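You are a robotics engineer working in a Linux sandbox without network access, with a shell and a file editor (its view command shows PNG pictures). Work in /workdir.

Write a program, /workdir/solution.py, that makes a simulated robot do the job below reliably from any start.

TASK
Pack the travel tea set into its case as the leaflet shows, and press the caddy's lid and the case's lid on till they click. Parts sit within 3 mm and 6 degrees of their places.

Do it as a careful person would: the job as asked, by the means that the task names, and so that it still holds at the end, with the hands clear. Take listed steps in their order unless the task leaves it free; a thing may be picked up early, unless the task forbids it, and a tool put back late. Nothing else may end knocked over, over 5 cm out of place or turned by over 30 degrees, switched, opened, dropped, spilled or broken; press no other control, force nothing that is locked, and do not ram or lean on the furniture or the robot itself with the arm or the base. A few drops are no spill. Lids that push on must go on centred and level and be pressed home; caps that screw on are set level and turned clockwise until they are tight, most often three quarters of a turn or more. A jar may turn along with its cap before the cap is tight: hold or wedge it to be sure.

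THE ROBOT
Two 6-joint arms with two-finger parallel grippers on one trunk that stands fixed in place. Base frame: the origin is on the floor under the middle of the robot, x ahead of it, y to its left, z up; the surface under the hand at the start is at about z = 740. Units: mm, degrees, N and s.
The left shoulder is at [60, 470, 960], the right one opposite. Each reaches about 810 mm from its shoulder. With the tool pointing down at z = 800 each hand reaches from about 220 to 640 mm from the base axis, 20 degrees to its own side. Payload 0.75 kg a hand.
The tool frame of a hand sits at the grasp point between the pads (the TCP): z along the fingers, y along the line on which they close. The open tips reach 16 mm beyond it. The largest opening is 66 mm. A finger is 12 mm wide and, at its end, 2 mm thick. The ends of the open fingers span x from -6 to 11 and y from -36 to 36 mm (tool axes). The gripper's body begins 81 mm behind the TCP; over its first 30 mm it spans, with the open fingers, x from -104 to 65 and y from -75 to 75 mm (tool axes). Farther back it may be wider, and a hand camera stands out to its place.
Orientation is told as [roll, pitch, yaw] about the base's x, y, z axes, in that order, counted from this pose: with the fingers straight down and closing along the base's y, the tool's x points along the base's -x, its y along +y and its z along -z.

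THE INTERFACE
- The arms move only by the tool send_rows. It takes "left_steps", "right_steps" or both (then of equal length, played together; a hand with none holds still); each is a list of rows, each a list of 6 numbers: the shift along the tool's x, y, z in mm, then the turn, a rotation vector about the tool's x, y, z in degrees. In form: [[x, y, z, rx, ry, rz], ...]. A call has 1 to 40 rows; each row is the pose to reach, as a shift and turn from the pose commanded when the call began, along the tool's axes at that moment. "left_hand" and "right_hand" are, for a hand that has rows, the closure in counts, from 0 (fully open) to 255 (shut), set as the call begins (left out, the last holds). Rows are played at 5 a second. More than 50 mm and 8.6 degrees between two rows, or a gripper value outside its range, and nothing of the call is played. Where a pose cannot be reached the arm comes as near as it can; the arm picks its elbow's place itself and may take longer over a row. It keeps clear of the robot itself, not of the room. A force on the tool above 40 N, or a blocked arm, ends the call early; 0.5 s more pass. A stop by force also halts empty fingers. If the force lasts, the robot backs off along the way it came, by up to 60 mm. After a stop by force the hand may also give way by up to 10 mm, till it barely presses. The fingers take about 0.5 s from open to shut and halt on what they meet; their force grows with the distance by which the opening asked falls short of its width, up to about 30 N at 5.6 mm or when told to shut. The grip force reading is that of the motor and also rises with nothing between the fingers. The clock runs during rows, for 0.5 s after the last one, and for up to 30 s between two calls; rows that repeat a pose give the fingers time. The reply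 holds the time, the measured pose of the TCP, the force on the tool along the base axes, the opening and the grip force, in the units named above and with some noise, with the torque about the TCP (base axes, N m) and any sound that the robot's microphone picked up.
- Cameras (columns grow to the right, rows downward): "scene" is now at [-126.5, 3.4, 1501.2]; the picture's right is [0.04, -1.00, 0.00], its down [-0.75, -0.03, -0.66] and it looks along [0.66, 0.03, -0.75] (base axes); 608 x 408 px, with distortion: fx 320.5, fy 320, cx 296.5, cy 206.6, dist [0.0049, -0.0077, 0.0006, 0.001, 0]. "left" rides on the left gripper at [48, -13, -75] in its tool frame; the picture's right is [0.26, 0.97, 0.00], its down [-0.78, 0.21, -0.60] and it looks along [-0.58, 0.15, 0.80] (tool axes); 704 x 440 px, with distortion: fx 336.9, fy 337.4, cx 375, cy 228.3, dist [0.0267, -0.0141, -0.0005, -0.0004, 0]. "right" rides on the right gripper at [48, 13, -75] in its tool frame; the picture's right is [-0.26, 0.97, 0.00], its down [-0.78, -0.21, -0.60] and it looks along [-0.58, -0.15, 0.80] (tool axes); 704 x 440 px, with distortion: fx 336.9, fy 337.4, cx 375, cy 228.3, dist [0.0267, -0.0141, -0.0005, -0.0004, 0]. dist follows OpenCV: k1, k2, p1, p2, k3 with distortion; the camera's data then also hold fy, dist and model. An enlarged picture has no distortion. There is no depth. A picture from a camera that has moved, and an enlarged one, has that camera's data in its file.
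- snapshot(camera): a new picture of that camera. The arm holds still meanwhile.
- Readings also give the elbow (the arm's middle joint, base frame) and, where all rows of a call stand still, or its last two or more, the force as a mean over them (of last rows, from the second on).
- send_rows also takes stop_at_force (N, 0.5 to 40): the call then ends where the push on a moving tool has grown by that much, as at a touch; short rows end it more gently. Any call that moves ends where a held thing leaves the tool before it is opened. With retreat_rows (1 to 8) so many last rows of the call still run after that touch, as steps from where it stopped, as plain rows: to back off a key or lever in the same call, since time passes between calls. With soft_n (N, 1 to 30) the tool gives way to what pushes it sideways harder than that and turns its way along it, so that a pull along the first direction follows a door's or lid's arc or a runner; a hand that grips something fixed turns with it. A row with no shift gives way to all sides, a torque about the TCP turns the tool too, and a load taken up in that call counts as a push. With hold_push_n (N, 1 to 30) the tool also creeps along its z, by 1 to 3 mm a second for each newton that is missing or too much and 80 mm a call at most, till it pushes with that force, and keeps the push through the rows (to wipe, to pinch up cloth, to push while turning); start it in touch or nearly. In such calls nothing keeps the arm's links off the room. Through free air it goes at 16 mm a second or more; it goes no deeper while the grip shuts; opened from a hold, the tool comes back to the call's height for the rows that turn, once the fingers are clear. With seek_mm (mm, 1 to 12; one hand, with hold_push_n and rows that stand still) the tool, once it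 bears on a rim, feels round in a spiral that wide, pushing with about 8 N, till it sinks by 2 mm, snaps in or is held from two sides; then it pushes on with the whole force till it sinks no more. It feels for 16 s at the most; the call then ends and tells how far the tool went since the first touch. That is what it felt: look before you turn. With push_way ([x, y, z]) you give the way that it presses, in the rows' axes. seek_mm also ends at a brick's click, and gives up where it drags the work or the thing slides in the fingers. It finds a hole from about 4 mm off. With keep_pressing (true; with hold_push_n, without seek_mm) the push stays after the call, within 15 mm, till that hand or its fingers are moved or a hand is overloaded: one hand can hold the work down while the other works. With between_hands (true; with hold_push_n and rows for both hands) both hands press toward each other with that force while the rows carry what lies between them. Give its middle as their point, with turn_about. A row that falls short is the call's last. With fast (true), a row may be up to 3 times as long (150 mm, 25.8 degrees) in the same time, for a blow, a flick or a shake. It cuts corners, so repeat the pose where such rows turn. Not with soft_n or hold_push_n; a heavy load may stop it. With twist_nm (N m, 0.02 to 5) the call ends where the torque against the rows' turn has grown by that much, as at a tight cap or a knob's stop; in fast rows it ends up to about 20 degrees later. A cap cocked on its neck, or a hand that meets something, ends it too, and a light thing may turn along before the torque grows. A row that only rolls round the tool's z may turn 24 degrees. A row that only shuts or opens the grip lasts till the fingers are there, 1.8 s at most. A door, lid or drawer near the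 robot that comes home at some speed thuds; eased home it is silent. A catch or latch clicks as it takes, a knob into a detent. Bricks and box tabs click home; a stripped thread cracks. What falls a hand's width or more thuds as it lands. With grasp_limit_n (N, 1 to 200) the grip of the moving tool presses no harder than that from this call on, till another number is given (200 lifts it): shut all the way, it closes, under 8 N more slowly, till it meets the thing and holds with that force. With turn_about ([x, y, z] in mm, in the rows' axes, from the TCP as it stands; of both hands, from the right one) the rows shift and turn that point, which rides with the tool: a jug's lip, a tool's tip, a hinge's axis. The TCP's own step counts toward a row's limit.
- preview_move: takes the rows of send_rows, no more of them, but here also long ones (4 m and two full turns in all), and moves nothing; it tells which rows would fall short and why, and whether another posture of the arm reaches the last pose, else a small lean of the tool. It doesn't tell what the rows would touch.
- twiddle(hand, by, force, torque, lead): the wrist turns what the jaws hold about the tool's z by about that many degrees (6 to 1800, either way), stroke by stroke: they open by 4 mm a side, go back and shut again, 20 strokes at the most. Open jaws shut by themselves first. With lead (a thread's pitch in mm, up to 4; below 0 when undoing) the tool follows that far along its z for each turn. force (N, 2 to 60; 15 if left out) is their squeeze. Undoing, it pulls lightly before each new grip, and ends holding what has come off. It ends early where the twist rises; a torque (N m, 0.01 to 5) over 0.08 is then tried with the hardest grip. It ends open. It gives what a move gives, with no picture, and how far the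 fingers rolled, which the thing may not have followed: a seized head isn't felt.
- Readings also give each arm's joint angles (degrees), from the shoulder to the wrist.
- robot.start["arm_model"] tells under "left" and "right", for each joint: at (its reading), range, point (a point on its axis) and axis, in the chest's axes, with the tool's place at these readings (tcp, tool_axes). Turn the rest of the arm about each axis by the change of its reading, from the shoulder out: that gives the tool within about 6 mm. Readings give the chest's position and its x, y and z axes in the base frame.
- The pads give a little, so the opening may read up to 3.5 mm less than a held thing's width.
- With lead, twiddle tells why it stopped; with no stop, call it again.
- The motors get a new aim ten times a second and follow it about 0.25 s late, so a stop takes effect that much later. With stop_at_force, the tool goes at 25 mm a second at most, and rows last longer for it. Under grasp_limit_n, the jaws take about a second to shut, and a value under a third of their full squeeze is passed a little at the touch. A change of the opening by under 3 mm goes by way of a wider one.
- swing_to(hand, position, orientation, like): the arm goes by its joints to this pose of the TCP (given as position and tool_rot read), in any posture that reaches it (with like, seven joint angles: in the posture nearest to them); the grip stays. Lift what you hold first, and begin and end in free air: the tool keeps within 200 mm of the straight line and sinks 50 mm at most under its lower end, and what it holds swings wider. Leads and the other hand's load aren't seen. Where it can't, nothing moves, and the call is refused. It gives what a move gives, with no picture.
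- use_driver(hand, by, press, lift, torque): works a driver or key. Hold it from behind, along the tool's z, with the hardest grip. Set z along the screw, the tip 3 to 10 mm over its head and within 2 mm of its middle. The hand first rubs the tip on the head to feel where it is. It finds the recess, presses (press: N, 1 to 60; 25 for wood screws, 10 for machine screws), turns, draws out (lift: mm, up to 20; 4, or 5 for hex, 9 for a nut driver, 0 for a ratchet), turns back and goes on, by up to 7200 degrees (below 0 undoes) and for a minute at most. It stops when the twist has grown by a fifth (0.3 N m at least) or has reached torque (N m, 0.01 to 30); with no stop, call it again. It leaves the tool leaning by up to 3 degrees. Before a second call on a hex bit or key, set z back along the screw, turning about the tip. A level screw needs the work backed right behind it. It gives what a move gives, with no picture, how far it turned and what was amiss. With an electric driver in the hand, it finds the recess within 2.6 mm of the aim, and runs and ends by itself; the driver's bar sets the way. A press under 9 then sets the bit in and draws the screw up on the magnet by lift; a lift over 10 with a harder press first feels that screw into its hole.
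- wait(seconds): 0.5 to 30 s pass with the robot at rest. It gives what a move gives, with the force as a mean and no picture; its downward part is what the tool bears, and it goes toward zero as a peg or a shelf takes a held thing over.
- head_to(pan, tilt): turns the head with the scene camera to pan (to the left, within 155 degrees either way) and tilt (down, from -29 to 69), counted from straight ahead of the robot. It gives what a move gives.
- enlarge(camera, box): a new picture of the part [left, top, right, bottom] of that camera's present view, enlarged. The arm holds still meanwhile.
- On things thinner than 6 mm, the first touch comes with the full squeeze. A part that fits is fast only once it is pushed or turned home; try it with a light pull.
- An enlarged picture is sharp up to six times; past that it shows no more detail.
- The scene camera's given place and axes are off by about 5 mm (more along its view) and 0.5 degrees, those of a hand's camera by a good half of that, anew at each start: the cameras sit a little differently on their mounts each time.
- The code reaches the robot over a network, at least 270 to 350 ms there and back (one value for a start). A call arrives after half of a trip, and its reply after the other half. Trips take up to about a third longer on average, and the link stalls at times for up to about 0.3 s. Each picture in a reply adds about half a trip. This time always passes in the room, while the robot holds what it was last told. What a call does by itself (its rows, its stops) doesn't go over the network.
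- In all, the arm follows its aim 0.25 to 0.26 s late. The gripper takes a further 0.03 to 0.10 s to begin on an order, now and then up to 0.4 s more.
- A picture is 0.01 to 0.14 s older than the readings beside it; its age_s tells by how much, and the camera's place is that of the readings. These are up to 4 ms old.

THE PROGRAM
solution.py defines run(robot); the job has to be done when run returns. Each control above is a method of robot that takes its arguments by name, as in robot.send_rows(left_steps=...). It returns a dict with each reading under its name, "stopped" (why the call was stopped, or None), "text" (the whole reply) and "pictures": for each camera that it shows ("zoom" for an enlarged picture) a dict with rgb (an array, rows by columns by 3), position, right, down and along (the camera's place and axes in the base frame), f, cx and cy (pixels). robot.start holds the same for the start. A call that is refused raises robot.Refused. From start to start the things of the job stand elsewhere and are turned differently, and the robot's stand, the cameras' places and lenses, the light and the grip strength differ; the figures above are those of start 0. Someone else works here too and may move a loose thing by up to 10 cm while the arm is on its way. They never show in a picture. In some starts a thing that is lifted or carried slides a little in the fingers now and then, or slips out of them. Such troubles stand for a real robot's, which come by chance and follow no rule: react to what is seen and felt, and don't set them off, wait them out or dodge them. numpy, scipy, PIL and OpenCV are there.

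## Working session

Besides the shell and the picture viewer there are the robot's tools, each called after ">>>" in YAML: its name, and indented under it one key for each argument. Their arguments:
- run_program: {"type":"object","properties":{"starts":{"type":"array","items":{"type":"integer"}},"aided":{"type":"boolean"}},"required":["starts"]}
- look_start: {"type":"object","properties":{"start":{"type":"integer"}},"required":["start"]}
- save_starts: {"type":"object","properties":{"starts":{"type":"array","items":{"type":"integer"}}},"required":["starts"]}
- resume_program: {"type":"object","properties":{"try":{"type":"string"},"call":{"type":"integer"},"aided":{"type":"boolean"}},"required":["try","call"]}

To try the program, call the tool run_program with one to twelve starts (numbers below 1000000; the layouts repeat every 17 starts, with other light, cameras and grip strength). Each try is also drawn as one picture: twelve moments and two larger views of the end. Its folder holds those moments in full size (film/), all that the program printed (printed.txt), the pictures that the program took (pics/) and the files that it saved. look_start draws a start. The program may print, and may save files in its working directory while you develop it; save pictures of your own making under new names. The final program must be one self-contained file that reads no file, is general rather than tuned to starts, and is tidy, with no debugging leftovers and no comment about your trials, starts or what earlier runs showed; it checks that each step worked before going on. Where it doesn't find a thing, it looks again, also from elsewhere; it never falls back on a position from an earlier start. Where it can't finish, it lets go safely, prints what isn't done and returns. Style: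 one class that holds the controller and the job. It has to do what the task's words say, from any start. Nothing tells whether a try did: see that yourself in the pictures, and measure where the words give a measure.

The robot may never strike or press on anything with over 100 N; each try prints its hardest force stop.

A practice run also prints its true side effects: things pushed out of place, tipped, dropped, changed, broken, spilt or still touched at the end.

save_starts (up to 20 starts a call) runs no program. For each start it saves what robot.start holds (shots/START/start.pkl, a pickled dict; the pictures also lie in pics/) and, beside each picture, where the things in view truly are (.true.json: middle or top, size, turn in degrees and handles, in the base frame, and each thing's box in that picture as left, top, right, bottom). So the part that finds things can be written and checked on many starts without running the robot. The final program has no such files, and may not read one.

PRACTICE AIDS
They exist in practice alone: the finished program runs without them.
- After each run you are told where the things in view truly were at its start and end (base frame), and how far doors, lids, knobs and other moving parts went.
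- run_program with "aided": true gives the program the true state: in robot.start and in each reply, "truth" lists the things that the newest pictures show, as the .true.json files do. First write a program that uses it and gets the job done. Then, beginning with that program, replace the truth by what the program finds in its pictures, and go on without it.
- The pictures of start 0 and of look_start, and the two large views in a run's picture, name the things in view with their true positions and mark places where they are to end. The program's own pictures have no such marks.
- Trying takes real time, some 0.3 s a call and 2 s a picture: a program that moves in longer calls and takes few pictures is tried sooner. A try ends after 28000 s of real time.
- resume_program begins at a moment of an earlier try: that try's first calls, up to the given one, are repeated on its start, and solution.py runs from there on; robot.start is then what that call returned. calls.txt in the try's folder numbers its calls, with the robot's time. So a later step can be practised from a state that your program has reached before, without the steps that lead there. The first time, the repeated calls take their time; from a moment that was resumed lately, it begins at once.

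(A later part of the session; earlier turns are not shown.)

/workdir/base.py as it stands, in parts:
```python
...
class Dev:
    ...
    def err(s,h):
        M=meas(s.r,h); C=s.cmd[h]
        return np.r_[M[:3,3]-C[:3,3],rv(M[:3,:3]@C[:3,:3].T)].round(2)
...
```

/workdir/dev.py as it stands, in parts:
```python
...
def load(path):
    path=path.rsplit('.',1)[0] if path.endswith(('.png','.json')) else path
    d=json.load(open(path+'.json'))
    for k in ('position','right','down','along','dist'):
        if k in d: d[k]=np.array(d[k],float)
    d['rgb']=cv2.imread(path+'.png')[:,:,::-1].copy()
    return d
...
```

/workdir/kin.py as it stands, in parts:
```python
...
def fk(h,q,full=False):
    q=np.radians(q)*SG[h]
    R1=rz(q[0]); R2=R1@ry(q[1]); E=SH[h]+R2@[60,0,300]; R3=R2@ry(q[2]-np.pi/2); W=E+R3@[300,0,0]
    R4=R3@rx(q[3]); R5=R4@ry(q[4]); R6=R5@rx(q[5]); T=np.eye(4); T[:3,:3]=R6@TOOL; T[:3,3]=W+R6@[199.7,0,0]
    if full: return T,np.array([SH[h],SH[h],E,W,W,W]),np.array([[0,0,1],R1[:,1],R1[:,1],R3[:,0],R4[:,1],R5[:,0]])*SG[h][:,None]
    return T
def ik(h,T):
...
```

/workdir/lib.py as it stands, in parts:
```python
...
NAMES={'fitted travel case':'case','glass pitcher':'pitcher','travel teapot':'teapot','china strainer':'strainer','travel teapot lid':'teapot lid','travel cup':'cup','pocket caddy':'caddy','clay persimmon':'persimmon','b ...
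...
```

```bash
cd /workdir; cat > t7.py <<'E'
from kin import *; import pickle
np.set_printoptions(suppress=True,linewidth=170,precision=2)
for s in(0,5,8):
  L=pickle.load(open(f'runs/007_start{s}/log.pkl','rb'))
  for h in('left','right'):
    E=[e for e in L if e['h']==h and e['q'] is not None]; G=[]
    for e in E:
        T,P,A=fk(h,e['q'],True); W=P[3]; El=P[2]
        m=[(El*.6+P[1]*.4,1.0,1),((El+W)/2,.9,2),(W+T[:3,2]*90,1.0,5)]
        G.append([sum(w*np.cross(A[j],c-P[j])[2] for c,w,k in m if k>=j)/1000 for j in range(6)])
    G=np.array(G); err=np.array([e['q']-e['qc'] for e in E]); S=np.array([e['s'] for e in E]); o=[]
    for j in range(6):
        A=np.c_[np.ones(len(E)),-S[:,j]]
        if j in(1,2,4): A=np.c_[A,-G[:,j],-S[:,j]*np.abs(G[:,j])]
        k=np.linalg.lstsq(A,err[:,j],rcond=None)[0]; o.append(f'{k.round(2)} {np.std(err[:,j]-A@k):.2f}')
    print(s,h,' | '.join(o))
    print('    later',np.mean([(e['q2']-e['q'])*e['s'] for e in E if e['q2'] is not None],0), 'G',G.min(0)[[1,2,4]],G.max(0)[[1,2,4]])
E
python3 t7.py
```

```text
0 left [0.05 0.18] 0.10 | [0.18 0.51 1.3  0.69] 0.11 | [-0.14 -0.22  1.35  1.72] 0.19 | [-0.06  0.13] 0.17 | [-0.03  0.22  0.48  0.53] 0.19 | [0.06 0.22] 0.22
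    later [0.02 0.06 0.07 0.02 0.04 0.03] G [-1.08 -0.45 -0.03] [-0.39 -0.32  0.  ]
0 right [-0.03  0.17] 0.08 | [0.2  0.63 1.32 0.67] 0.16 | [ 0.1  -0.34  0.59  1.76] 0.25 | [-0.01  0.18] 0.14 | [ 0.01  0.32  3.44 -4.98] 0.20 | [-0.06  0.19] 0.20
    later [ 0.01  0.04  0.02  0.02 -0.01  0.02] G [-1.12 -0.45 -0.03] [-0.3  -0.36  0.01]
5 left [0.01 0.11] 0.13 | [0.43 0.53 1.02 0.75] 0.16 | [-0.47  0.75  2.12 -1.14] 0.22 | [0.02 0.11] 0.19 | [ 0.04  0.19  1.04 -0.19] 0.21 | [-0.03  0.15] 0.25
    later [0.02 0.04 0.08 0.01 0.02 0.01] G [-1.08 -0.45 -0.03] [-0.46 -0.33  0.01]
5 right [0.03 0.17] 0.14 | [0.14 0.46 1.33 0.76] 0.16 | [ 0.54  0.78 -0.31 -1.02] 0.23 | [0.   0.16] 0.15 | [-0.01  0.13  1.24  7.31] 0.19 | [0.03 0.12] 0.23
    later [0.02 0.07 0.11 0.03 0.01 0.02] G [-1.06 -0.45 -0.03] [-0.28 -0.35  0.01]
8 left [0.01 0.15] 0.10 | [0.08 0.6  1.47 0.56] 0.11 | [ 0.51  0.81 -0.48 -0.98] 0.17 | [-0.01  0.17] 0.15 | [0.06 0.23 1.77 1.15] 0.16 | [0.   0.16] 0.22
    later [0.01 0.03 0.09 0.02 0.01 0.02] G [-1.08 -0.44 -0.03] [-0.3  -0.33  0.01]
8 right [0.02 0.13] 0.08 | [0.22 0.48 1.32 0.81] 0.10 | [ 0.5   1.58 -0.18 -2.66] 0.15 | [-0.04  0.12] 0.13 | [-0.05  0.17  4.7   6.71] 0.16 | [0.02 0.09] 0.17
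    later [0.02 0.04 0.06 0.03 0.02 0.03] G [-1.12 -0.45 -0.03] [-0.29 -0.36  0.01]
```

```bash
cd /workdir && ls && cat p1_math.py p2_shapes.py p3_models.py
```

```text
base.py
dev.py
exp.py
fits004.pkl
kin.py
lib.py
mont.py
o.txt
p1_math.py
p2_shapes.py
p3_models.py
p4_vision.py
pics
runs
shots
solution.py
start0
t1.py
t2.py
t3.py
t4.py
t5.py
t6.py
t7.py
v
"""Packs the travel tea set into its case, in the order of the leaflet.

Lengths are in mm and angles in degrees. A pose is a 4 x 4 matrix in the base frame; a part's
own frame lies in the middle of its underside, with z up.
"""
import cv2
import numpy as np
from scipy.spatial.transform import Rotation

X, Y, Z = np.eye(3)
RAD = np.pi / 180


# ---------------------------------------------------------------- poses

def rot(vector):
    return cv2.Rodrigues(np.asarray(vector, float) * RAD)[0]


def rotvec(matrix):
    return Rotation.from_matrix(matrix[:3, :3]).as_rotvec(degrees=True)


def pose(position=(0, 0, 0), rotation=np.eye(3)):
    result = np.eye(4)
    result[:3, :3], result[:3, 3] = rotation, position
    return result


def upright(x, y, z, yaw=0.0):
    return pose((x, y, z), rot(Z * yaw))


def inverse(frame):
    return pose(-frame[:3, 3] @ frame[:3, :3], frame[:3, :3].T)


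def apply(frame, points):
    return np.asarray(points, float) @ frame[:3, :3].T + frame[:3, 3]


def nudged(frame, twist):
    """The pose shifted, and turned about its own origin, along the outer axes."""
    return pose(frame[:3, 3] + twist[:3], rot(twist[3:]) @ frame[:3, :3])


def shifted(frame, shift):
    return pose(frame[:3, 3] + shift, frame[:3, :3])


def gap(start, end):
    """The twist with which nudged() takes start to end."""
    return np.r_[end[:3, 3] - start[:3, 3], rotvec(end[:3, :3] @ start[:3, :3].T)]


def lever(arm):
    """Takes a twist about one point to the same twist about a point that lies arm away."""
    result = np.eye(6)
    result[:3, 3:] = np.cross(np.eye(3), arm).T * RAD
    return result


def both(rotation):
    """Takes a twist from the axes of this rotation to the outer ones."""
    return np.kron(np.eye(2), rotation[:3, :3])


def yaw_of(frame):
    return np.arctan2(frame[1, 0], frame[0, 0]) / RAD


def tilt_of(frame):
    return np.arccos(np.clip(frame[2, 2], -1, 1)) / RAD


def wrapped(angle, period=360.0):
    return (angle + period / 2) % period - period / 2


def norm(vectors):
    return np.linalg.norm(vectors, axis=-1)


def unit(vectors):
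    return vectors / (norm(vectors)[..., None] + 1e-9)


def spread(shift, turn):
    """Covariance of a twist from standard deviations (one for all axes, or one for each)."""
    return np.diag(np.r_[np.broadcast_to(shift, 3), np.broadcast_to(turn, 3)].astype(float) ** 2)


# ---------------------------------------------------------------- shapes
# An edge is a set of rows: point (3), tangent (3), outward way (3), rounding radius, and the
# step in brightness going outward (1 brighter, -1 darker, 0 not known).

def edge_rows(points, tangents, outward, rounding, step):
    rows = np.zeros((len(points), 11))
    rows[:, :3], rows[:, 3:6], rows[:, 6:9] = points, tangents, outward
    rows[:, 9], rows[:, 10] = rounding, step
    return rows


def ring(radius, z, step=0, rounding=0.0, centre=(0, 0), count=72):
    angle = (np.arange(count) + 0.5) * 2 * np.pi / count
    out = np.c_[np.cos(angle), np.sin(angle), np.zeros(count)]
    return edge_rows(out * radius + [*centre, z], np.cross(Z, out), out, rounding, step)


def line(start, end, outward, step=0, rounding=0.0, pitch=4.0):
    start, end = np.array(start, float), np.array(end, float)
    count = max(2, round(norm(end - start) / pitch))
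    share = (np.arange(count)[:, None] + 0.5) / count
    return edge_rows(start + share * (end - start), unit(end - start), outward, rounding, step)


def rectangle(half_x, half_y, z, step=0, rounding=0.0, centre=(0, 0), corner=0.0, pitch=4.0):
    middle = np.array([*centre, z], float)
    sides = [(X, half_x, Y, half_y), (-X, half_x, Y, half_y), (Y, half_y, X, half_x), (-Y, half_y, X, half_x)]
    return np.vstack([line(middle + out * far - way * (half - corner), middle + out * far + way * (half - corner),
                           out, step, rounding, pitch) for out, far, way, half in sides])


def in_box(points, low, high):
    return np.all((points > low) & (points < high), axis=-1)


class Shape:
    """What a thing looks like (its edges) and the room that it takes (solid)."""

    def __init__(self, edges, radius, height, solid):
        self.fixed_edges = np.vstack(edges)
        self.radius, self.height, self.solid = radius, height, solid

    def edges(self, eye):
        return self.fixed_edges

    def hides(self, points, eye, start=1.6):
        """Which of these points lie behind the thing, seen from the eye (all in its own frame)."""
        way = unit(eye - points)
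        to_middle = Z * self.height / 2 - points
        ball = np.hypot(self.radius, self.height / 2)
        nearest = np.sum(to_middle * way, axis=1)
        hidden = np.zeros(len(points), bool)
        near = (norm(to_middle - nearest[:, None] * way) < ball) & (nearest > -ball)
        along = np.maximum(nearest[near] - ball, start)[:, None] + np.arange(0, 2 * ball, max(0.9, ball / 70))
        along = np.minimum(along, norm(eye - points[near])[:, None])
        hidden[near] = self.solid(points[near, None] + along[..., None] * way[near, None]).any(axis=1)
        return hidden


class Round(Shape):
    """A turned part, given by its half section; flanks are the walls whose outline shows."""
    FINE = 4

    def __init__(self, section, rings, flanks=(), clear=False):
        self.section, self.flanks = np.array(section, float), flanks
        radius, height = self.section.max(axis=0)
        self.filled = np.zeros((int(height * self.FINE) + 4, int(radius * self.FINE) + 4), np.uint8)
        if not clear:
            cv2.fillPoly(self.filled, [np.int32(self.section * self.FINE + [0, 1])], 1)
            self.filled = cv2.erode(self.filled, np.ones((3, 3), np.uint8))
        super().__init__(rings, radius, height, self.within)

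    def within(self, points):
        row = np.clip(points[..., 2] * self.FINE + 1, 0, len(self.filled) - 1).astype(int)
        column = np.minimum(np.hypot(points[..., 0], points[..., 1]) * self.FINE, self.filled.shape[1] - 1)
        return self.filled[row, column.astype(int)] > 0

    def edges(self, eye):
        rows = [self.fixed_edges]
        for (r0, z0), (r1, z1) in self.flanks:
            cosine = (r0 + (eye[2] - z0) * (r1 - r0) / (z1 - z0)) / (np.hypot(eye[0], eye[1]) + 1e-9)
            for side in (-1, 1) if abs(cosine) < 0.9 else ():
                angle = np.arctan2(eye[1], eye[0]) + side * np.arccos(cosine)
                out = np.array([np.cos(angle), np.sin(angle), 0])
                rows.append(line(out * r0 + Z * z0, out * r1 + Z * z1, out, pitch=3.0))
        return np.vstack(rows)


FOAM_TOP = 38.0
WELLS = {'pot': (-61, 20.5, 37, 8), 'cups 1': (12, 33, 25, 14.5), 'cups 2': (72, 33, 25, 14.5),
         'persimmon': (16, -32, 20, 24), 'caddy': (72, -30, 23, 8)}   # x, y, radius, floor
SLOT = (-56, -42, 44, 12, 31)                                         # x, y, half length, half width, floor

SHAPES = {
    'case': Shape(
        [ring(r, FOAM_TOP, 1, centre=(x, y), count=round(1.5 * r)) for x, y, r, _ in WELLS.values()]
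        + [rectangle(*SLOT[2:4], FOAM_TOP, 1, centre=SLOT[:2], corner=2),
           rectangle(105, 65, FOAM_TOP, -1, corner=7, pitch=5)],
        130, FOAM_TOP, lambda p: in_box(p, (-104, -64, 0), (104, 64, FOAM_TOP - 1))),
    'pitcher': Round(
        [(0, 0), (34, 0), (36, 2), (36, 55), (33.5, 55), (33.5, 4), (0, 4)],
        [ring(35, 54, 0, 1.2), ring(35, 54, 0, -1.2)], clear=True),
    'teapot': Round(
        [(0, 0), (30, 0), (32.5, 3), (32.5, 36), (37, 36), (37, 46), (33.5, 46), (33.5, 39), (29.5, 39), (29.5, 4), (0, 4)],
        [ring(36.5, 45.5, -1, 0.5), ring(33.5, 46, 1), ring(29.5, 39, 1)], [((32.5, 4), (32.5, 34))]),
    'strainer': Round(
        [(0, 0), (28.5, 0), (28.5, 28), (32.5, 28), (32.5, 30), (25.5, 30), (25.5, 3), (0, 3)],
        [ring(32.5, 30, -1), ring(25.5, 30, 1)], [((28.5, 2), (28.5, 26))]),
    'teapot lid': Round(
        [(0, 0), (24, 0), (24, 6), (32.5, 6), (32.5, 8), (6, 15), (5, 18), (7.5, 20), (7.5, 26), (6, 28), (0, 28)],
        [ring(32, 7.5, -1, 0.5), ring(6, 28, 0, count=24)]),
    'cup': Round(
        [(0, 0), (15, 0), (15, 3), (17, 3), (26, 30), (24.3, 30), (15.3, 5), (0, 5)],
        [ring(25.5, 29.5, -1, 0.5)], [((17, 3), (26, 30))]),
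    'caddy': Round(
        [(0, 0), (22, 0), (22, 47), (20.5, 47), (20.5, 58), (19, 58), (19, 3), (0, 3)],
        [ring(22, 0.5, 1), ring(22, 47), ring(19, 58, 1)], [((22, 2), (22, 45))]),
    'caddy lid': Round(
        [(0, 0), (23, 0), (23, 15), (22, 16), (0, 16)],
        [ring(23, 14.8), ring(23, 0.3)], [((23, 1), (23, 14))]),
    'persimmon': Round(
        [(0, 0), (10, 0), (16, 5), (19, 15), (17, 22), (12, 26), (2, 27), (2, 30), (0, 30)],
        [ring(5.5, 13.5, 0, 13.5)]),
}


def fingers(opening):
    """The two fingers in the tool's frame; their inner faces draw apart toward the hand."""
    def solid(points):
        back, x, y = 16 - points[..., 2], points[..., 0], np.abs(points[..., 1]) - opening / 2
        bulge = np.clip(back - 42, 0, 12) * 0.85
        return ((back > -1) & (back < 85) & (y > 0.1 * back - 1) & (y < np.minimum(2.5 + 0.46 * back, 28))
                & (x > -2.2 - 0.37 * back) & (x < np.minimum(10 + 0.19 * back + bulge, 31)))

    def spot(x, y, back):
        return [x, side * (y + opening / 2), 16 - back]
    edges = []
    for side in (-1, 1):
        edges += [line(spot(9.2, 1.75, 1), spot(15.5, 16.9, 34), X + side * Y, 1, pitch=1.5),
                  line(spot(-1.5, 0.1, 1), spot(-13.7, 3.5, 34), -X - side * Y, 1, pitch=1.5),
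                  line(spot(-0.5, 0, 0), spot(8.4, 0, 0), Z - side * Y, 1, pitch=0.5)]
    return Shape(edges, 64, -64, solid)
```

```bash
cd /workdir && cat p4_vision.py kin.py base.py lib.py
```

```text
# ---------------------------------------------------------------- pictures

def sample(image, pixels):
    pixels = np.asarray(pixels, np.float32)
    if pixels.ndim == 2:
        return sample(image, pixels[None])[0]
    return cv2.remap(image, pixels, None, cv2.INTER_LINEAR, borderMode=cv2.BORDER_REPLICATE)


class Fit:
    """A thing's pose in a camera's frame, what the picture tells of it, and how well it matches."""

    def __init__(self, frame, information, score, seen):
        self.frame, self.information, self.score, self.seen = frame, information, score, seen


class Picture:
    """One picture, with the pose of its camera (x right, y down, z along the view)."""
    STRIDE = 0.5   # pixels between samples across an edge

    def __init__(self, data):
        self.rgb = np.asarray(data['rgb'])
        self.size = np.array(self.rgb.shape[1::-1])
        self.focal = np.array([data['f'], data.get('fy', data['f'])], float)
        self.centre = np.array([data['cx'], data['cy']], float)
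        self.lens = np.asarray(data.get('dist', np.zeros(5)), float)
        axes = np.array([data['right'], data['down'], data['along']], float).T
        self.camera = pose(data['position'], Rotation.from_matrix(axes).as_matrix())
        self.smooth = cv2.GaussianBlur(self.rgb.astype(np.float32), (0, 0), 0.7)
        self.screens = []   # (shape, pose in the camera's frame) of what may hide other things

    def pixels(self, points):
        flat = np.clip(points[..., :2] / np.maximum(points[..., 2:], 1e-3), -1.6, 1.6)
        x, y = flat[..., 0], flat[..., 1]
        k1, k2, p1, p2, k3 = self.lens
        r2 = x * x + y * y
        gain = 1 + r2 * (k1 + r2 * (k2 + r2 * k3))
        bent = np.stack([x * gain + 2 * p1 * x * y + p2 * (r2 + 2 * x * x),
                         y * gain + 2 * p2 * x * y + p1 * (r2 + 2 * y * y)], axis=-1)
        return bent * self.focal + self.centre

    def holds(self, pixels, border=3):
        return np.all((pixels > border) & (pixels < self.size - 1 - border), axis=-1)

    def visible_edges(self, shape, frame):
        eye = inverse(frame)[:3, 3]
        edges = shape.edges(eye)
        points = apply(frame, edges[:, :3]) + self.outward(edges, frame) * edges[:, 9:10]
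        keep = self.holds(self.pixels(points)) & ~shape.hides(apply(inverse(frame), points), eye)
        for other, where in self.screens:
            back = inverse(where)
            keep[keep] = ~other.hides(apply(back, points[keep]), back[:3, 3], start=0.0)
        return edges[keep]

    @staticmethod
    def outward(edges, frame):
        way = unit(np.cross(edges[:, 3:6] @ frame[:3, :3].T, apply(frame, edges[:, :3])))
        return way * np.sign(np.sum(way * (edges[:, 6:9] @ frame[:3, :3].T), axis=1))[:, None]

    def trace(self, edges, frame):
        """Pixels and outward normals of edge points, and how a twist moves them along these."""
        out = self.outward(edges, frame)
        points = apply(frame, edges[:, :3]) + out * edges[:, 9:10]
        pixels = self.pixels(points)
        slopes = np.stack([self.pixels(points + 0.1 * axis) - pixels for axis in np.eye(3)], axis=-1) / 0.1
        tangent = unit(np.einsum('nij,nj->ni', slopes, edges[:, 3:6] @ frame[:3, :3].T))
        normals = np.c_[-tangent[:, 1], tangent[:, 0]]
        normals *= np.sign(np.einsum('ni,nij,nj->n', normals, slopes, out))[:, None]
        pull = np.einsum('ni,nij->nj', normals, slopes)
        return pixels, normals, np.c_[pull, np.cross(points - frame[:3, 3], pull) * RAD]

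    def responses(self, edges, pixels, normals, reach):
        """Contrast across each edge, at offsets of up to reach pixels: from 0 (none) toward 1."""
        count = int(np.ceil(reach / self.STRIDE))
        offsets = np.arange(-count - 2, count + 3) * self.STRIDE
        spots = pixels[:, None] + offsets[:, None] * normals[:, None]
        tangents = np.c_[-normals[:, 1], normals[:, 0]][:, None]
        colour = sum(sample(self.smooth, spots + side * tangents) for side in (-1.5, 0, 1.5)) / 3
        change = colour[:, 4:] - colour[:, :-4]
        light = change.mean(axis=2)
        tint = norm(change - light[..., None])
        signed = np.where(edges[:, 10:] == 0, np.abs(light), np.maximum(light * edges[:, 10:], -0.3 * light * edges[:, 10:]))
        contrast = np.hypot(signed, tint) / (colour.mean(axis=(1, 2))[:, None] + 40)
        return offsets[2:-2], contrast / (contrast + 0.06) * self.holds(spots[:, 2:-2], 1)

    def ridges(self, edges, pixels, normals, reach):
        """The responses where they peak, and the exact offsets of these peaks."""
        offsets, response = self.responses(edges, pixels, normals, reach + self.STRIDE)
        before, here, after = response[:, :-2], response[:, 1:-1], response[:, 2:]
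        peak = (here >= before) & (here > after)
        exact = offsets[1:-1] + self.STRIDE * np.clip(0.5 * (before - after) / (before - 2 * here + after - 1e-9), -1, 1)
        return exact, here * peak

    def guess(self, shape, frame, doubt, tries=1500, best=3):
        """Poses within the doubt (a covariance) whose edges fall on those of the picture."""
        edges = self.visible_edges(shape, frame)
        if len(edges) < 12:
            return []
        pixels, normals, slopes = self.trace(edges, frame)
        random = np.random.default_rng(0)
        root = np.linalg.cholesky(doubt)
        width = np.sqrt(np.mean((slopes @ root) ** 2) * 6)
        exact, strength = self.ridges(edges, pixels, normals, min(3.5 * width, 45) + 3)
        half, rows = exact.shape[1] // 2, np.arange(len(edges))
        draws = random.normal(size=(tries, 6)) * 1.2
        for blur in np.geomspace(max(width / 3, 1.5), 1.0, 4):
            span = np.arange(-int(4 * blur), int(4 * blur) + 1)
            near = np.max([np.roll(strength, k, axis=1) * np.exp(-0.5 * (k * self.STRIDE / blur) ** 2) for k in span], axis=0)
            columns = np.clip(np.rint(draws @ (slopes @ root).T / self.STRIDE).astype(int) + half, 0, 2 * half)
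            merit = near[rows, columns].mean(axis=1) - 0.004 * np.sum(draws ** 2, axis=1)
            leaders = draws[np.argsort(-merit)[:tries // 15]]
            local = np.linalg.inv(np.eye(6) + (slopes @ root).T @ (slopes @ root) / len(edges) / (0.4 * blur) ** 2)
            draws = np.vstack([leaders, np.repeat(leaders, 14, axis=0)
                               + random.normal(size=(14 * len(leaders), 6)) @ np.linalg.cholesky(local).T * 0.6])
        kept = []
        for twist in leaders @ root.T:
            if len(kept) < best and all(np.std(slopes @ (twist - other)) > 1.5 for other in kept):
                kept.append(twist)
        return [nudged(frame, twist) for twist in kept]

    def refine(self, shape, frame, expected, doubt, blurs=(3, 2.2, 1.5, 1.2, 1, 1)):
        """Pulls the edges onto those of the picture, held toward the expected pose by its doubt."""
        prior = np.linalg.inv(doubt)
        for step, blur in enumerate(blurs):
            if step % 3 == 0:
                edges = self.visible_edges(shape, frame)
                if len(edges) < 12:
                    return None
            pixels, normals, slopes = self.trace(edges, frame)
            exact, strength = self.ridges(edges, pixels, normals, 2.5 * blur)
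            merit = strength ** 2 * np.exp(-0.5 * (exact / (1.3 * blur)) ** 2)
            pick = np.arange(len(edges)), merit.argmax(axis=1)
            miss, found = exact[pick], strength[pick]
            twist = np.zeros(6)
            for _ in range(3):
                weight = found ** 2 / (1 + ((miss - slopes @ twist) / (0.6 * blur)) ** 2) ** 2
                information = slopes.T @ (slopes * weight[:, None]) * 1.5
                twist = np.linalg.solve(information + prior, slopes.T @ (miss * weight) * 1.5 + prior @ gap(frame, expected))
            frame = nudged(frame, twist)
        score = np.mean(found * np.exp(-0.5 * ((miss - slopes @ twist) / 0.9) ** 2))
        return Fit(frame, information, score, len(edges))

    def fit(self, shape, expected, doubt, start=None):
        """The best match of a shape near the expected pose (in the camera's frame), or None."""
        starts = self.guess(shape, expected, doubt) if start is None else self.guess(shape, *start)
        fits = [self.refine(shape, frame, expected, doubt) for frame in starts]

        def merit(fit):
            off = gap(expected, fit.frame)
            return fit.score - 0.003 * off @ np.linalg.solve(doubt, off)
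        return max(filter(None, fits), key=merit, default=None)

import numpy as np
from scipy.spatial.transform import Rotation as Rot
SH={'left':np.array([60,470,960.]),'right':np.array([60,-470,960.])}
SG={'left':np.array([-1,1,1,-1,1,-1.]),'right':np.array([1,1,1,1,1,1.])}
def rx(a): c,s=np.cos(a),np.sin(a); return np.array([[1,0,0],[0,c,-s],[0,s,c]])
def ry(a): c,s=np.cos(a),np.sin(a); return np.array([[c,0,s],[0,1,0],[-s,0,c]])
def rz(a): c,s=np.cos(a),np.sin(a); return np.array([[c,-s,0],[s,c,0],[0,0,1]])
TOOL=np.array([[0,0,1],[0,1,0],[-1,0,0.]])
def fk(h,q,full=False):
    q=np.radians(q)*SG[h]
    R1=rz(q[0]); R2=R1@ry(q[1]); E=SH[h]+R2@[60,0,300]; R3=R2@ry(q[2]-np.pi/2); W=E+R3@[300,0,0]
    R4=R3@rx(q[3]); R5=R4@ry(q[4]); R6=R5@rx(q[5]); T=np.eye(4); T[:3,:3]=R6@TOOL; T[:3,3]=W+R6@[199.7,0,0]
    if full: return T,np.array([SH[h],SH[h],E,W,W,W]),np.array([[0,0,1],R1[:,1],R1[:,1],R3[:,0],R4[:,1],R5[:,0]])*SG[h][:,None]
    return T
def ik(h,T):
    W=T[:3,3]-199.7*T[:3,2]-SH[h]; a=np.arctan2(W[1],W[0]); r=np.hypot(W[0],W[1]); L=np.hypot(60,300); D=np.hypot(r,W[2])
    c=(D*D-L*L-9e4)/(2*L*300)
    if abs(c)>1: return None
    b=np.arccos(c); el=np.arctan2(W[2],r)+np.arctan2(300*np.sin(b),L+300*np.cos(b))
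    q2=np.arctan2(300,60)-el; q3=b+np.arctan2(60,300)
    M=(rz(a)@ry(q2+q3-np.pi/2)).T@T[:3,:3]@TOOL.T
    q5=np.arccos(np.clip(M[0,0],-1,1)); q4=np.arctan2(M[1,0],-M[2,0]); q6=np.arctan2(M[0,1],M[0,2])
    return np.degrees([a,q2,q3,q4,q5,q6])*SG[h]
import numpy as np, cv2, pickle, time
from scipy.spatial.transform import Rotation as Rot
R0=np.diag([-1.,1,-1])
def pose(R,p):
    T=np.eye(4); T[:3,:3]=R; T[:3,3]=p; return T
def rpy(a): return Rot.from_euler('xyz',a,degrees=True).as_matrix()@R0
def meas(r,h): return pose(rpy(r[h+'_tool_rot']),r[h+'_position'])
def rv(R): return Rot.from_matrix(R).as_rotvec(degrees=True)
def rm(v): return Rot.from_rotvec(v,degrees=True).as_matrix()
def toolR(yaw,lean=0): return rm([0,0,yaw])@rm([0,-lean,0])@R0
class Dev:
    def __init__(s,robot):
        s.robot=robot; s.r=robot.start; s.cmd={h:meas(s.r,h) for h in('left','right')}; s.log=[]
    def swing(s,h,p,R):
        o=Rot.from_matrix(R@R0).as_euler('xyz',degrees=True)
        s.r=s.robot.swing_to(hand=h,position=list(map(float,p)),orientation=list(map(float,o))); s.cmd[h]=pose(R,p); s.rec('swing',h); return s.r
    def rec(s,what,h,pic=None):
        s.log.append(dict(what=what,h=h,cmd=s.cmd[h].copy(),r={k:v for k,v in s.r.items() if k!='pictures'},pic=pic))
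    def rows(s,h,Ts,grip=None,**kw):
        C=np.linalg.inv(s.cmd[h]); rows=[]
        for T in Ts:
            D=C@T; rows.append([float(x) for x in np.r_[D[:3,3],rv(D[:3,:3])]])
        a={h+'_steps':rows}
        if grip is not None: a[h+'_hand']=int(grip)
        s.r=s.robot.send_rows(**a,**kw); s.cmd[h]=Ts[-1].copy(); s.rec('rows',h); return s.r
    def line(s,A,B,step=35,ang=7):
        d=B[:3,3]-A[:3,3]; w=rv(B[:3,:3]@A[:3,:3].T)
        n=max(1,int(np.ceil(max(np.linalg.norm(d)/step,np.linalg.norm(w)/ang))))
        return [pose(rm(w*k/n)@A[:3,:3],A[:3,3]+d*k/n) for k in range(1,n+1)]
    def go(s,h,p,R,grip=None,hold=1,step=35,**kw):
        T=pose(R,p); return s.rows(h,s.line(s.cmd[h],T,step)+[T]*hold,grip,**kw)
    def err(s,h):
        M=meas(s.r,h); C=s.cmd[h]
        return np.r_[M[:3,3]-C[:3,3],rv(M[:3,:3]@C[:3,:3].T)].round(2)
    def snap(s,cam,h=None):
        p=s.robot.snapshot(camera=cam)['pictures'][cam]; s.rec('snap',h or cam,p); return p
    def zoom(s,cam,box,h):
        p=s.robot.enlarge(camera=cam,box=[int(b) for b in box])['pictures']['zoom']; s.rec('zoom'+cam,h,p); return p
    def zoomat(s,X,h,k=6):
        p=s.robot.start['pictures']['scene']; Y=np.array([p['right'],p['down'],p['along']])@(np.array(X)-p['position'])
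        u,v=p['f']*Y[0]/Y[2]+p['cx'],p['f']*Y[1]/Y[2]+p['cy']
        return s.zoom('scene',[u-304/k,v-204/k,u+304/k,v+204/k],h)
    def save(s): pickle.dump(s.log,open('log.pkl','wb'))
import glob,pickle,json,time
exec(''.join(open(f).read() for f in sorted(glob.glob('/workdir/p[0-9]_*.py'))))
np.set_printoptions(suppress=True,linewidth=170,precision=2)
NAMES={'fitted travel case':'case','glass pitcher':'pitcher','travel teapot':'teapot','china strainer':'strainer','travel teapot lid':'teapot lid','travel cup':'cup','pocket caddy':'caddy','clay persimmon':'persimmon','bamboo leaf scoop':'scoop','pocket caddy lid':'caddy lid','travel case lid':'case lid'}
def tpose(t): return upright(t['centre'][0],t['centre'][1],t['foot_top_z'][0],t['yaw'])
def draw(P,items,scale=2,crop=None,pad=25):
    im=cv2.resize(P.rgb[:,:,::-1],None,fx=scale,fy=scale,interpolation=cv2.INTER_CUBIC); allp=[]
    for shape,frame,col in items:
        e=P.visible_edges(shape,frame)
        if len(e)==0: continue
        px=P.trace(e,frame)[0]; allp.append(px)
        for u,v in px: cv2.circle(im,(int(((u+.5)*scale-.5)*8),int(((v+.5)*scale-.5)*8)),9,col,-1,cv2.LINE_AA,3)
    if crop and allp:
        p=np.vstack(allp); lo=np.maximum(p.min(0)-pad,0)*scale; hi=(p.max(0)+pad)*scale
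        im=im[int(lo[1]):int(hi[1]),int(lo[0]):int(hi[0])]; k=crop/max(im.shape[:2]); im=cv2.resize(im,None,fx=k,fy=k,interpolation=cv2.INTER_AREA if k<1 else cv2.INTER_CUBIC)
    return im
def grid(ims,cols,out):
    h=max(i.shape[0] for i in ims); w=max(i.shape[1] for i in ims); M=np.zeros(((len(ims)+cols-1)//cols*h,cols*w,3),np.uint8)
    for k,i in enumerate(ims): M[k//cols*h:k//cols*h+i.shape[0],k%cols*w:k%cols*w+i.shape[1]]=i
    cv2.imwrite(out,M)
```

View /workdir/start0/pics/000_scene.png

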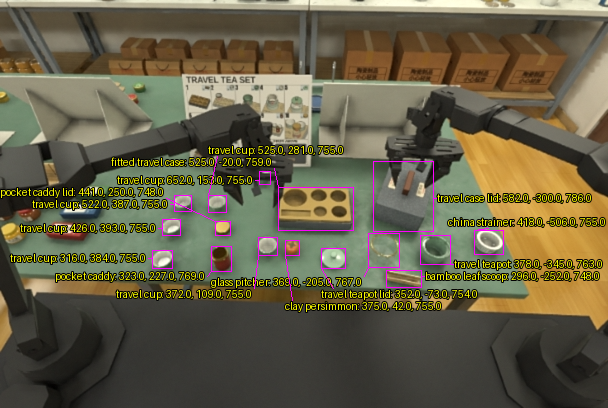

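```bash
cd /workdir && cat t7.py | head -40; cat > t8.py <<'E'
from lib import *
for s in range(17):
    d=pickle.load(open(f'shots/{s}/start.pkl','rb'))
    if s==0:
        print(d.keys())
        for h in('left','right'): print([(np.round(j['range'])).tolist() for j in d['arm_model'][h]['joints']] if 'joints' in d['arm_model'][h] else d['arm_model'][h])
    tr=json.load(open(glob.glob(f'shots/{s}/pics/*scene.true.json')[0]))
    if isinstance(tr,dict): tr=tr.get('things',tr)
    o=[(t['name'][:12],[int(v) for v in t['centre'][:2]],[int(v) for v in t['size']]) for t in tr if t['name'] not in NAMES and t['centre'][0]<900 and abs(t['centre'][1])<750]
    print(s,d['chest position'],o)
E
OMP_NUM_THREADS=1 python t8.py
```

```text
from kin import *; import pickle
np.set_printoptions(suppress=True,linewidth=170,precision=2)
for s in(0,5,8):
  L=pickle.load(open(f'runs/007_start{s}/log.pkl','rb'))
  for h in('left','right'):
    E=[e for e in L if e['h']==h and e['q'] is not None]; G=[]
    for e in E:
        T,P,A=fk(h,e['q'],True); W=P[3]; El=P[2]
        m=[(El*.6+P[1]*.4,1.0,1),((El+W)/2,.9,2),(W+T[:3,2]*90,1.0,5)]
        G.append([sum(w*np.cross(A[j],c-P[j])[2] for c,w,k in m if k>=j)/1000 for j in range(6)])
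    G=np.array(G); err=np.array([e['q']-e['qc'] for e in E]); S=np.array([e['s'] for e in E]); o=[]
    for j in range(6):
        A=np.c_[np.ones(len(E)),-S[:,j]]
        if j in(1,2,4): A=np.c_[A,-G[:,j],-S[:,j]*np.abs(G[:,j])]
        k=np.linalg.lstsq(A,err[:,j],rcond=None)[0]; o.append(f'{k.round(2)} {np.std(err[:,j]-A@k):.2f}')
    print(s,h,' | '.join(o))
    print('    later',np.mean([(e['q2']-e['q'])*e['s'] for e in E if e['q2'] is not None],0), 'G',G.min(0)[[1,2,4]],G.max(0)[[1,2,4]])
dict_keys(['stopped', 'text', 'time', 'left_position', 'left_tool_rot', 'left_wrist_force', 'left_ft_torque', 'left_gripper_width', 'left_gripper_force', 'left_joint angles', 'left_elbow', 'right_position', 'right_tool_rot', 'right_wrist_force', 'right_ft_torque', 'right_gripper_width', 'right_gripper_force', 'right_joint angles', 'right_elbow', 'chest position', 'chest axes', 'head pan, tilt', 'pictures', 'arm_model'])
{'at': [52.23, 18.89, 0.0, 76.92, -0.01, 85.06, 52.17], 'range': [[-175.0, 175.0], [-104.0, 70.0], [0.0, 0.0], [2.0, 178.0], [-175.0, 175.0], [-105.0, 126.0], [-175.0, 175.0]], 'point': [[60.0, 470.0, -48.0], [60.0, 470.0, 0.0], [60.0, 470.0, 0.0], [154.0, 348.7, 264.6], [275.9, 191.4, 244.3], [336.8, 112.7, 234.1], [335.8, 114.0, 129.4]], 'axis': [[0.0, 0.0, -1.0], [0.7905, 0.6124, 0.0], [0.0, 0.0, 0.0], [0.7905, 0.6124, 0.0], [-0.6093, 0.7864, 0.1014], [0.7905, 0.6124, 0.0001], [0.0093, -0.0122, 0.9999]], 'slides': [False, False, False, False, False, False, False], 'tcp': [335.0, 115.2, 34.4], 'tool_axes': [[-1.0, 0.0003, 0.0085], [0.0004, 0.9999, 0.0122], [-0.0085, 0.0122, -0.9999]]}
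{'at': [34.38, 13.84, 0.0, 84.45, -0.06, 82.26, 34.28], 'range': [[-175.0, 175.0], [-104.0, 70.0], [0.0, 0.0], [2.0, 178.0], [-175.0, 175.0], [-105.0, 126.0], [-175.0, 175.0]], 'point': [[60.0, -470.0, -48.1], [60.0, -470.0, 0.0], [60.0, -470.0, 0.0], [167.0, -396.8, 277.0], [330.3, -285.1, 248.2], [412.0, -229.2, 233.7], [411.2, -229.9, 129.0]], 'axis': [[0.0, 0.0, 1.0], [-0.5646, 0.8254, 0.0], [0.0, 0.0, 0.0], [-0.5646, 0.8254, 0.0], [0.8167, 0.5587, -0.1443], [-0.5647, 0.8253, -0.001], [-0.0075, -0.0063, -1.0]], 'slides': [False, False, False, False, False, False, False], 'tcp': [410.6, -230.5, 34.0], 'tool_axes': [[-1.0, -0.001, 0.0067], [-0.0011, 1.0, -0.0063], [-0.0067, -0.0063, -1.0]]}
0 [0.0, 0.1, 959.9] []
1 [0.0, 0.1, 960.2] []
2 [-0.0, -0.1, 959.9] []
3 [-0.0, -0.0, 960.1] []
4 [0.0, -0.1, 959.9] []
5 [0.0, -0.0, 960.1] []
6 [0.1, -0.1, 959.9] []
7 [0.0, -0.0, 960.3] []
8 [-0.0, -0.0, 960.1] []
9 [-0.1, 0.1, 960.1] []
10 [-0.0, 0.1, 960.2] []
11 [-0.3, 0.1, 960.0] []
12 [-0.1, 0.1, 959.8] []
13 [-0.1, 0.0, 960.0] []
14 [0.0, -0.1, 959.9] []
15 [0.1, 0.0, 960.1] []
16 [0.0, 0.0, 960.0] []
```

```bash
cd /workdir && cat exp.py | head -50; cat > t9.py <<'E'
from kin import *; import pickle
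np.set_printoptions(suppress=True,linewidth=170,precision=2)
from base import meas
for f in ('004_start0','004_start5','004_start8'):
  L=pickle.load(open(f'runs/{f}/log.pkl','rb'))
  for h in('left','right'):
    E=[e for e in L if e['h']==h and e['what'] in('swing','rows')]
    A=[];B=[];G=[]
    for e in E:
        q=np.delete(e['r'][h+'_joint angles'],2); qc=ik(h,e['cmd'])
        if qc is None or np.abs(qc-q).max()>4: continue
        T,P,Ax=fk(h,q,True); F=np.array(e['r'][h+'_wrist_force']); M=np.array(e['r'][h+'_ft_torque'])
        tau=np.array([Ax[j]@(np.cross(T[:3,3]-P[j],F)/1000+M) for j in range(6)])
        W=P[3]; El=P[2]; m=[(El*.6+P[1]*.4,1.0,1),((El+W)/2,.9,2),(W+T[:3,2]*90,1.0,5)]
        G.append([sum(w*np.cross(Ax[j],c-P[j])[2] for c,w,k in m if k>=j)/1000 for j in range(6)])
        A.append(q-qc);B.append(tau)
    A=np.array(A);B=np.array(B);G=np.array(G);o=[]
    for j in range(6):
        M=np.c_[A[:,j],np.ones(len(A)),G[:,j]] if j in(1,2,4) else np.c_[A[:,j],np.ones(len(A))]
        k=np.linalg.lstsq(M,B[:,j],rcond=None)[0]; o.append(f'{k.round(2)} {np.std(B[:,j]-M@k):.2f}')
    print(f,h,len(A),' | '.join(o))
E
OMP_NUM_THREADS=1 python t9.py
```

```text
def run(robot):
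    d=Dev(robot); rng=np.random.default_rng(int(robot.start['left_position'][0]*10)); log=[]
    H=('left','right'); q={}
    def play(Q):
        a={}
        for h in H:
            C=np.linalg.inv(d.cmd[h]); Ts=[fk(h,x) for x in Q[h]]; a[h+'_steps']=[[float(x) for x in np.r_[(C@T)[:3,3],rv((C@T)[:3,:3])]] for T in Ts]; d.cmd[h]=Ts[-1]
        return robot.send_rows(**a)
    for h,s in zip(H,(1,-1)):
        d.swing(h,[400,300*s,950],toolR(0)); q[h]=ik(h,d.cmd[h])
    for k in range(22):
        new={}
        for h,s in zip(H,(1,-1)):
            while True:
                p=[rng.uniform(300,620),s*rng.uniform(130,540),rng.uniform(865 if s>0 else 900,950)]
                az=np.degrees(np.arctan2(p[1]-470*s,p[0]-60)); x=ik(h,pose(rm([0,0,az])@rm([0,-rng.uniform(0,20),0])@rm([0,0,rng.uniform(-60,60)])@R0,p))
                if x is not None and x[2]>33: break
            new[h]=x
        sg={h:rng.choice([-1,1],6)*np.array([1.5,2,1.8,1.5,1.5,1.5]) for h in H}
        n=int(max(np.abs(new[h]+sg[h]-q[h]).max() for h in H)/3.2)+3
        n=min(n,39)
        play({h:[q[h]+(new[h]+sg[h]-q[h])*(i+1)/n for i in range(n)]+[new[h]+sg[h]] for h in H})
        for f0,f1 in((1,-1),(-1,1)):
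            r=play({h:[new[h]+sg[h]*(f0+(f1-f0)*min(1,(i+1)/3)) for i in range(4)] for h in H})
            r2=robot.wait(seconds=.5) if k%4==0 else None
            for h in H: log.append(dict(h=h,qc=new[h]+sg[h]*f1,s=np.sign(sg[h]*f1),q=ik(h,meas(r,h)),q2=r2 and ik(h,meas(r2,h)),stop=r['stopped'],j=r[h+'_joint angles']))
        q={h:new[h]+sg[h] for h in H}
    pickle.dump(log,open('log.pkl','wb'))
004_start0 left 20 [0.89 0.18] 0.44 | [0.37 0.3  2.45] 0.35 | [ 0.75  3.27 11.34] 0.64 | [ 0.47 -0.01] 0.21 | [ 0.61 -0.79 24.92] 0.54 | [ 0.08 -0.01] 0.03
004_start0 right 12 [-0.17  0.21] 0.15 | [ 0.35 -0.45  1.06] 0.58 | [1.66 0.08 2.64] 1.26 | [0.03 0.09] 0.06 | [  1.42  -1.12 -89.45] 1.03 | [0.08 0.02] 0.02
004_start5 left 16 [0.86 0.11] 0.27 | [0.45 0.66 2.81] 0.38 | [0.8  0.3  3.82] 0.86 | [-0.31  0.07] 0.12 | [ 0.49 -0.41 72.53] 0.86 | [0.06 0.01] 0.02
004_start5 right 14 [0.8  0.02] 0.19 | [ 0.5  -0.16  1.83] 0.29 | [-0.1   1.7   8.85] 0.64 | [-0.5  -0.02] 0.14 | [  0.2   -1.3  -90.07] 0.77 | [ 0.04 -0.01] 0.02
004_start8 left 18 [0.66 0.02] 0.25 | [ 0.53 -0.4   1.58] 0.29 | [-0.24  1.18  7.25] 0.39 | [-0.38  0.02] 0.10 | [  1.33  -0.93 -34.16] 0.33 | [0.13 0.01] 0.02
004_start8 right 12 [0.52 0.04] 0.27 | [0.46 0.3  2.85] 0.27 | [ 0.47  5.29 19.17] 0.71 | [-0.09  0.03] 0.08 | [ 0.52 -1.25 80.99] 1.45 | [ 0.06 -0.  ] 0.02
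```

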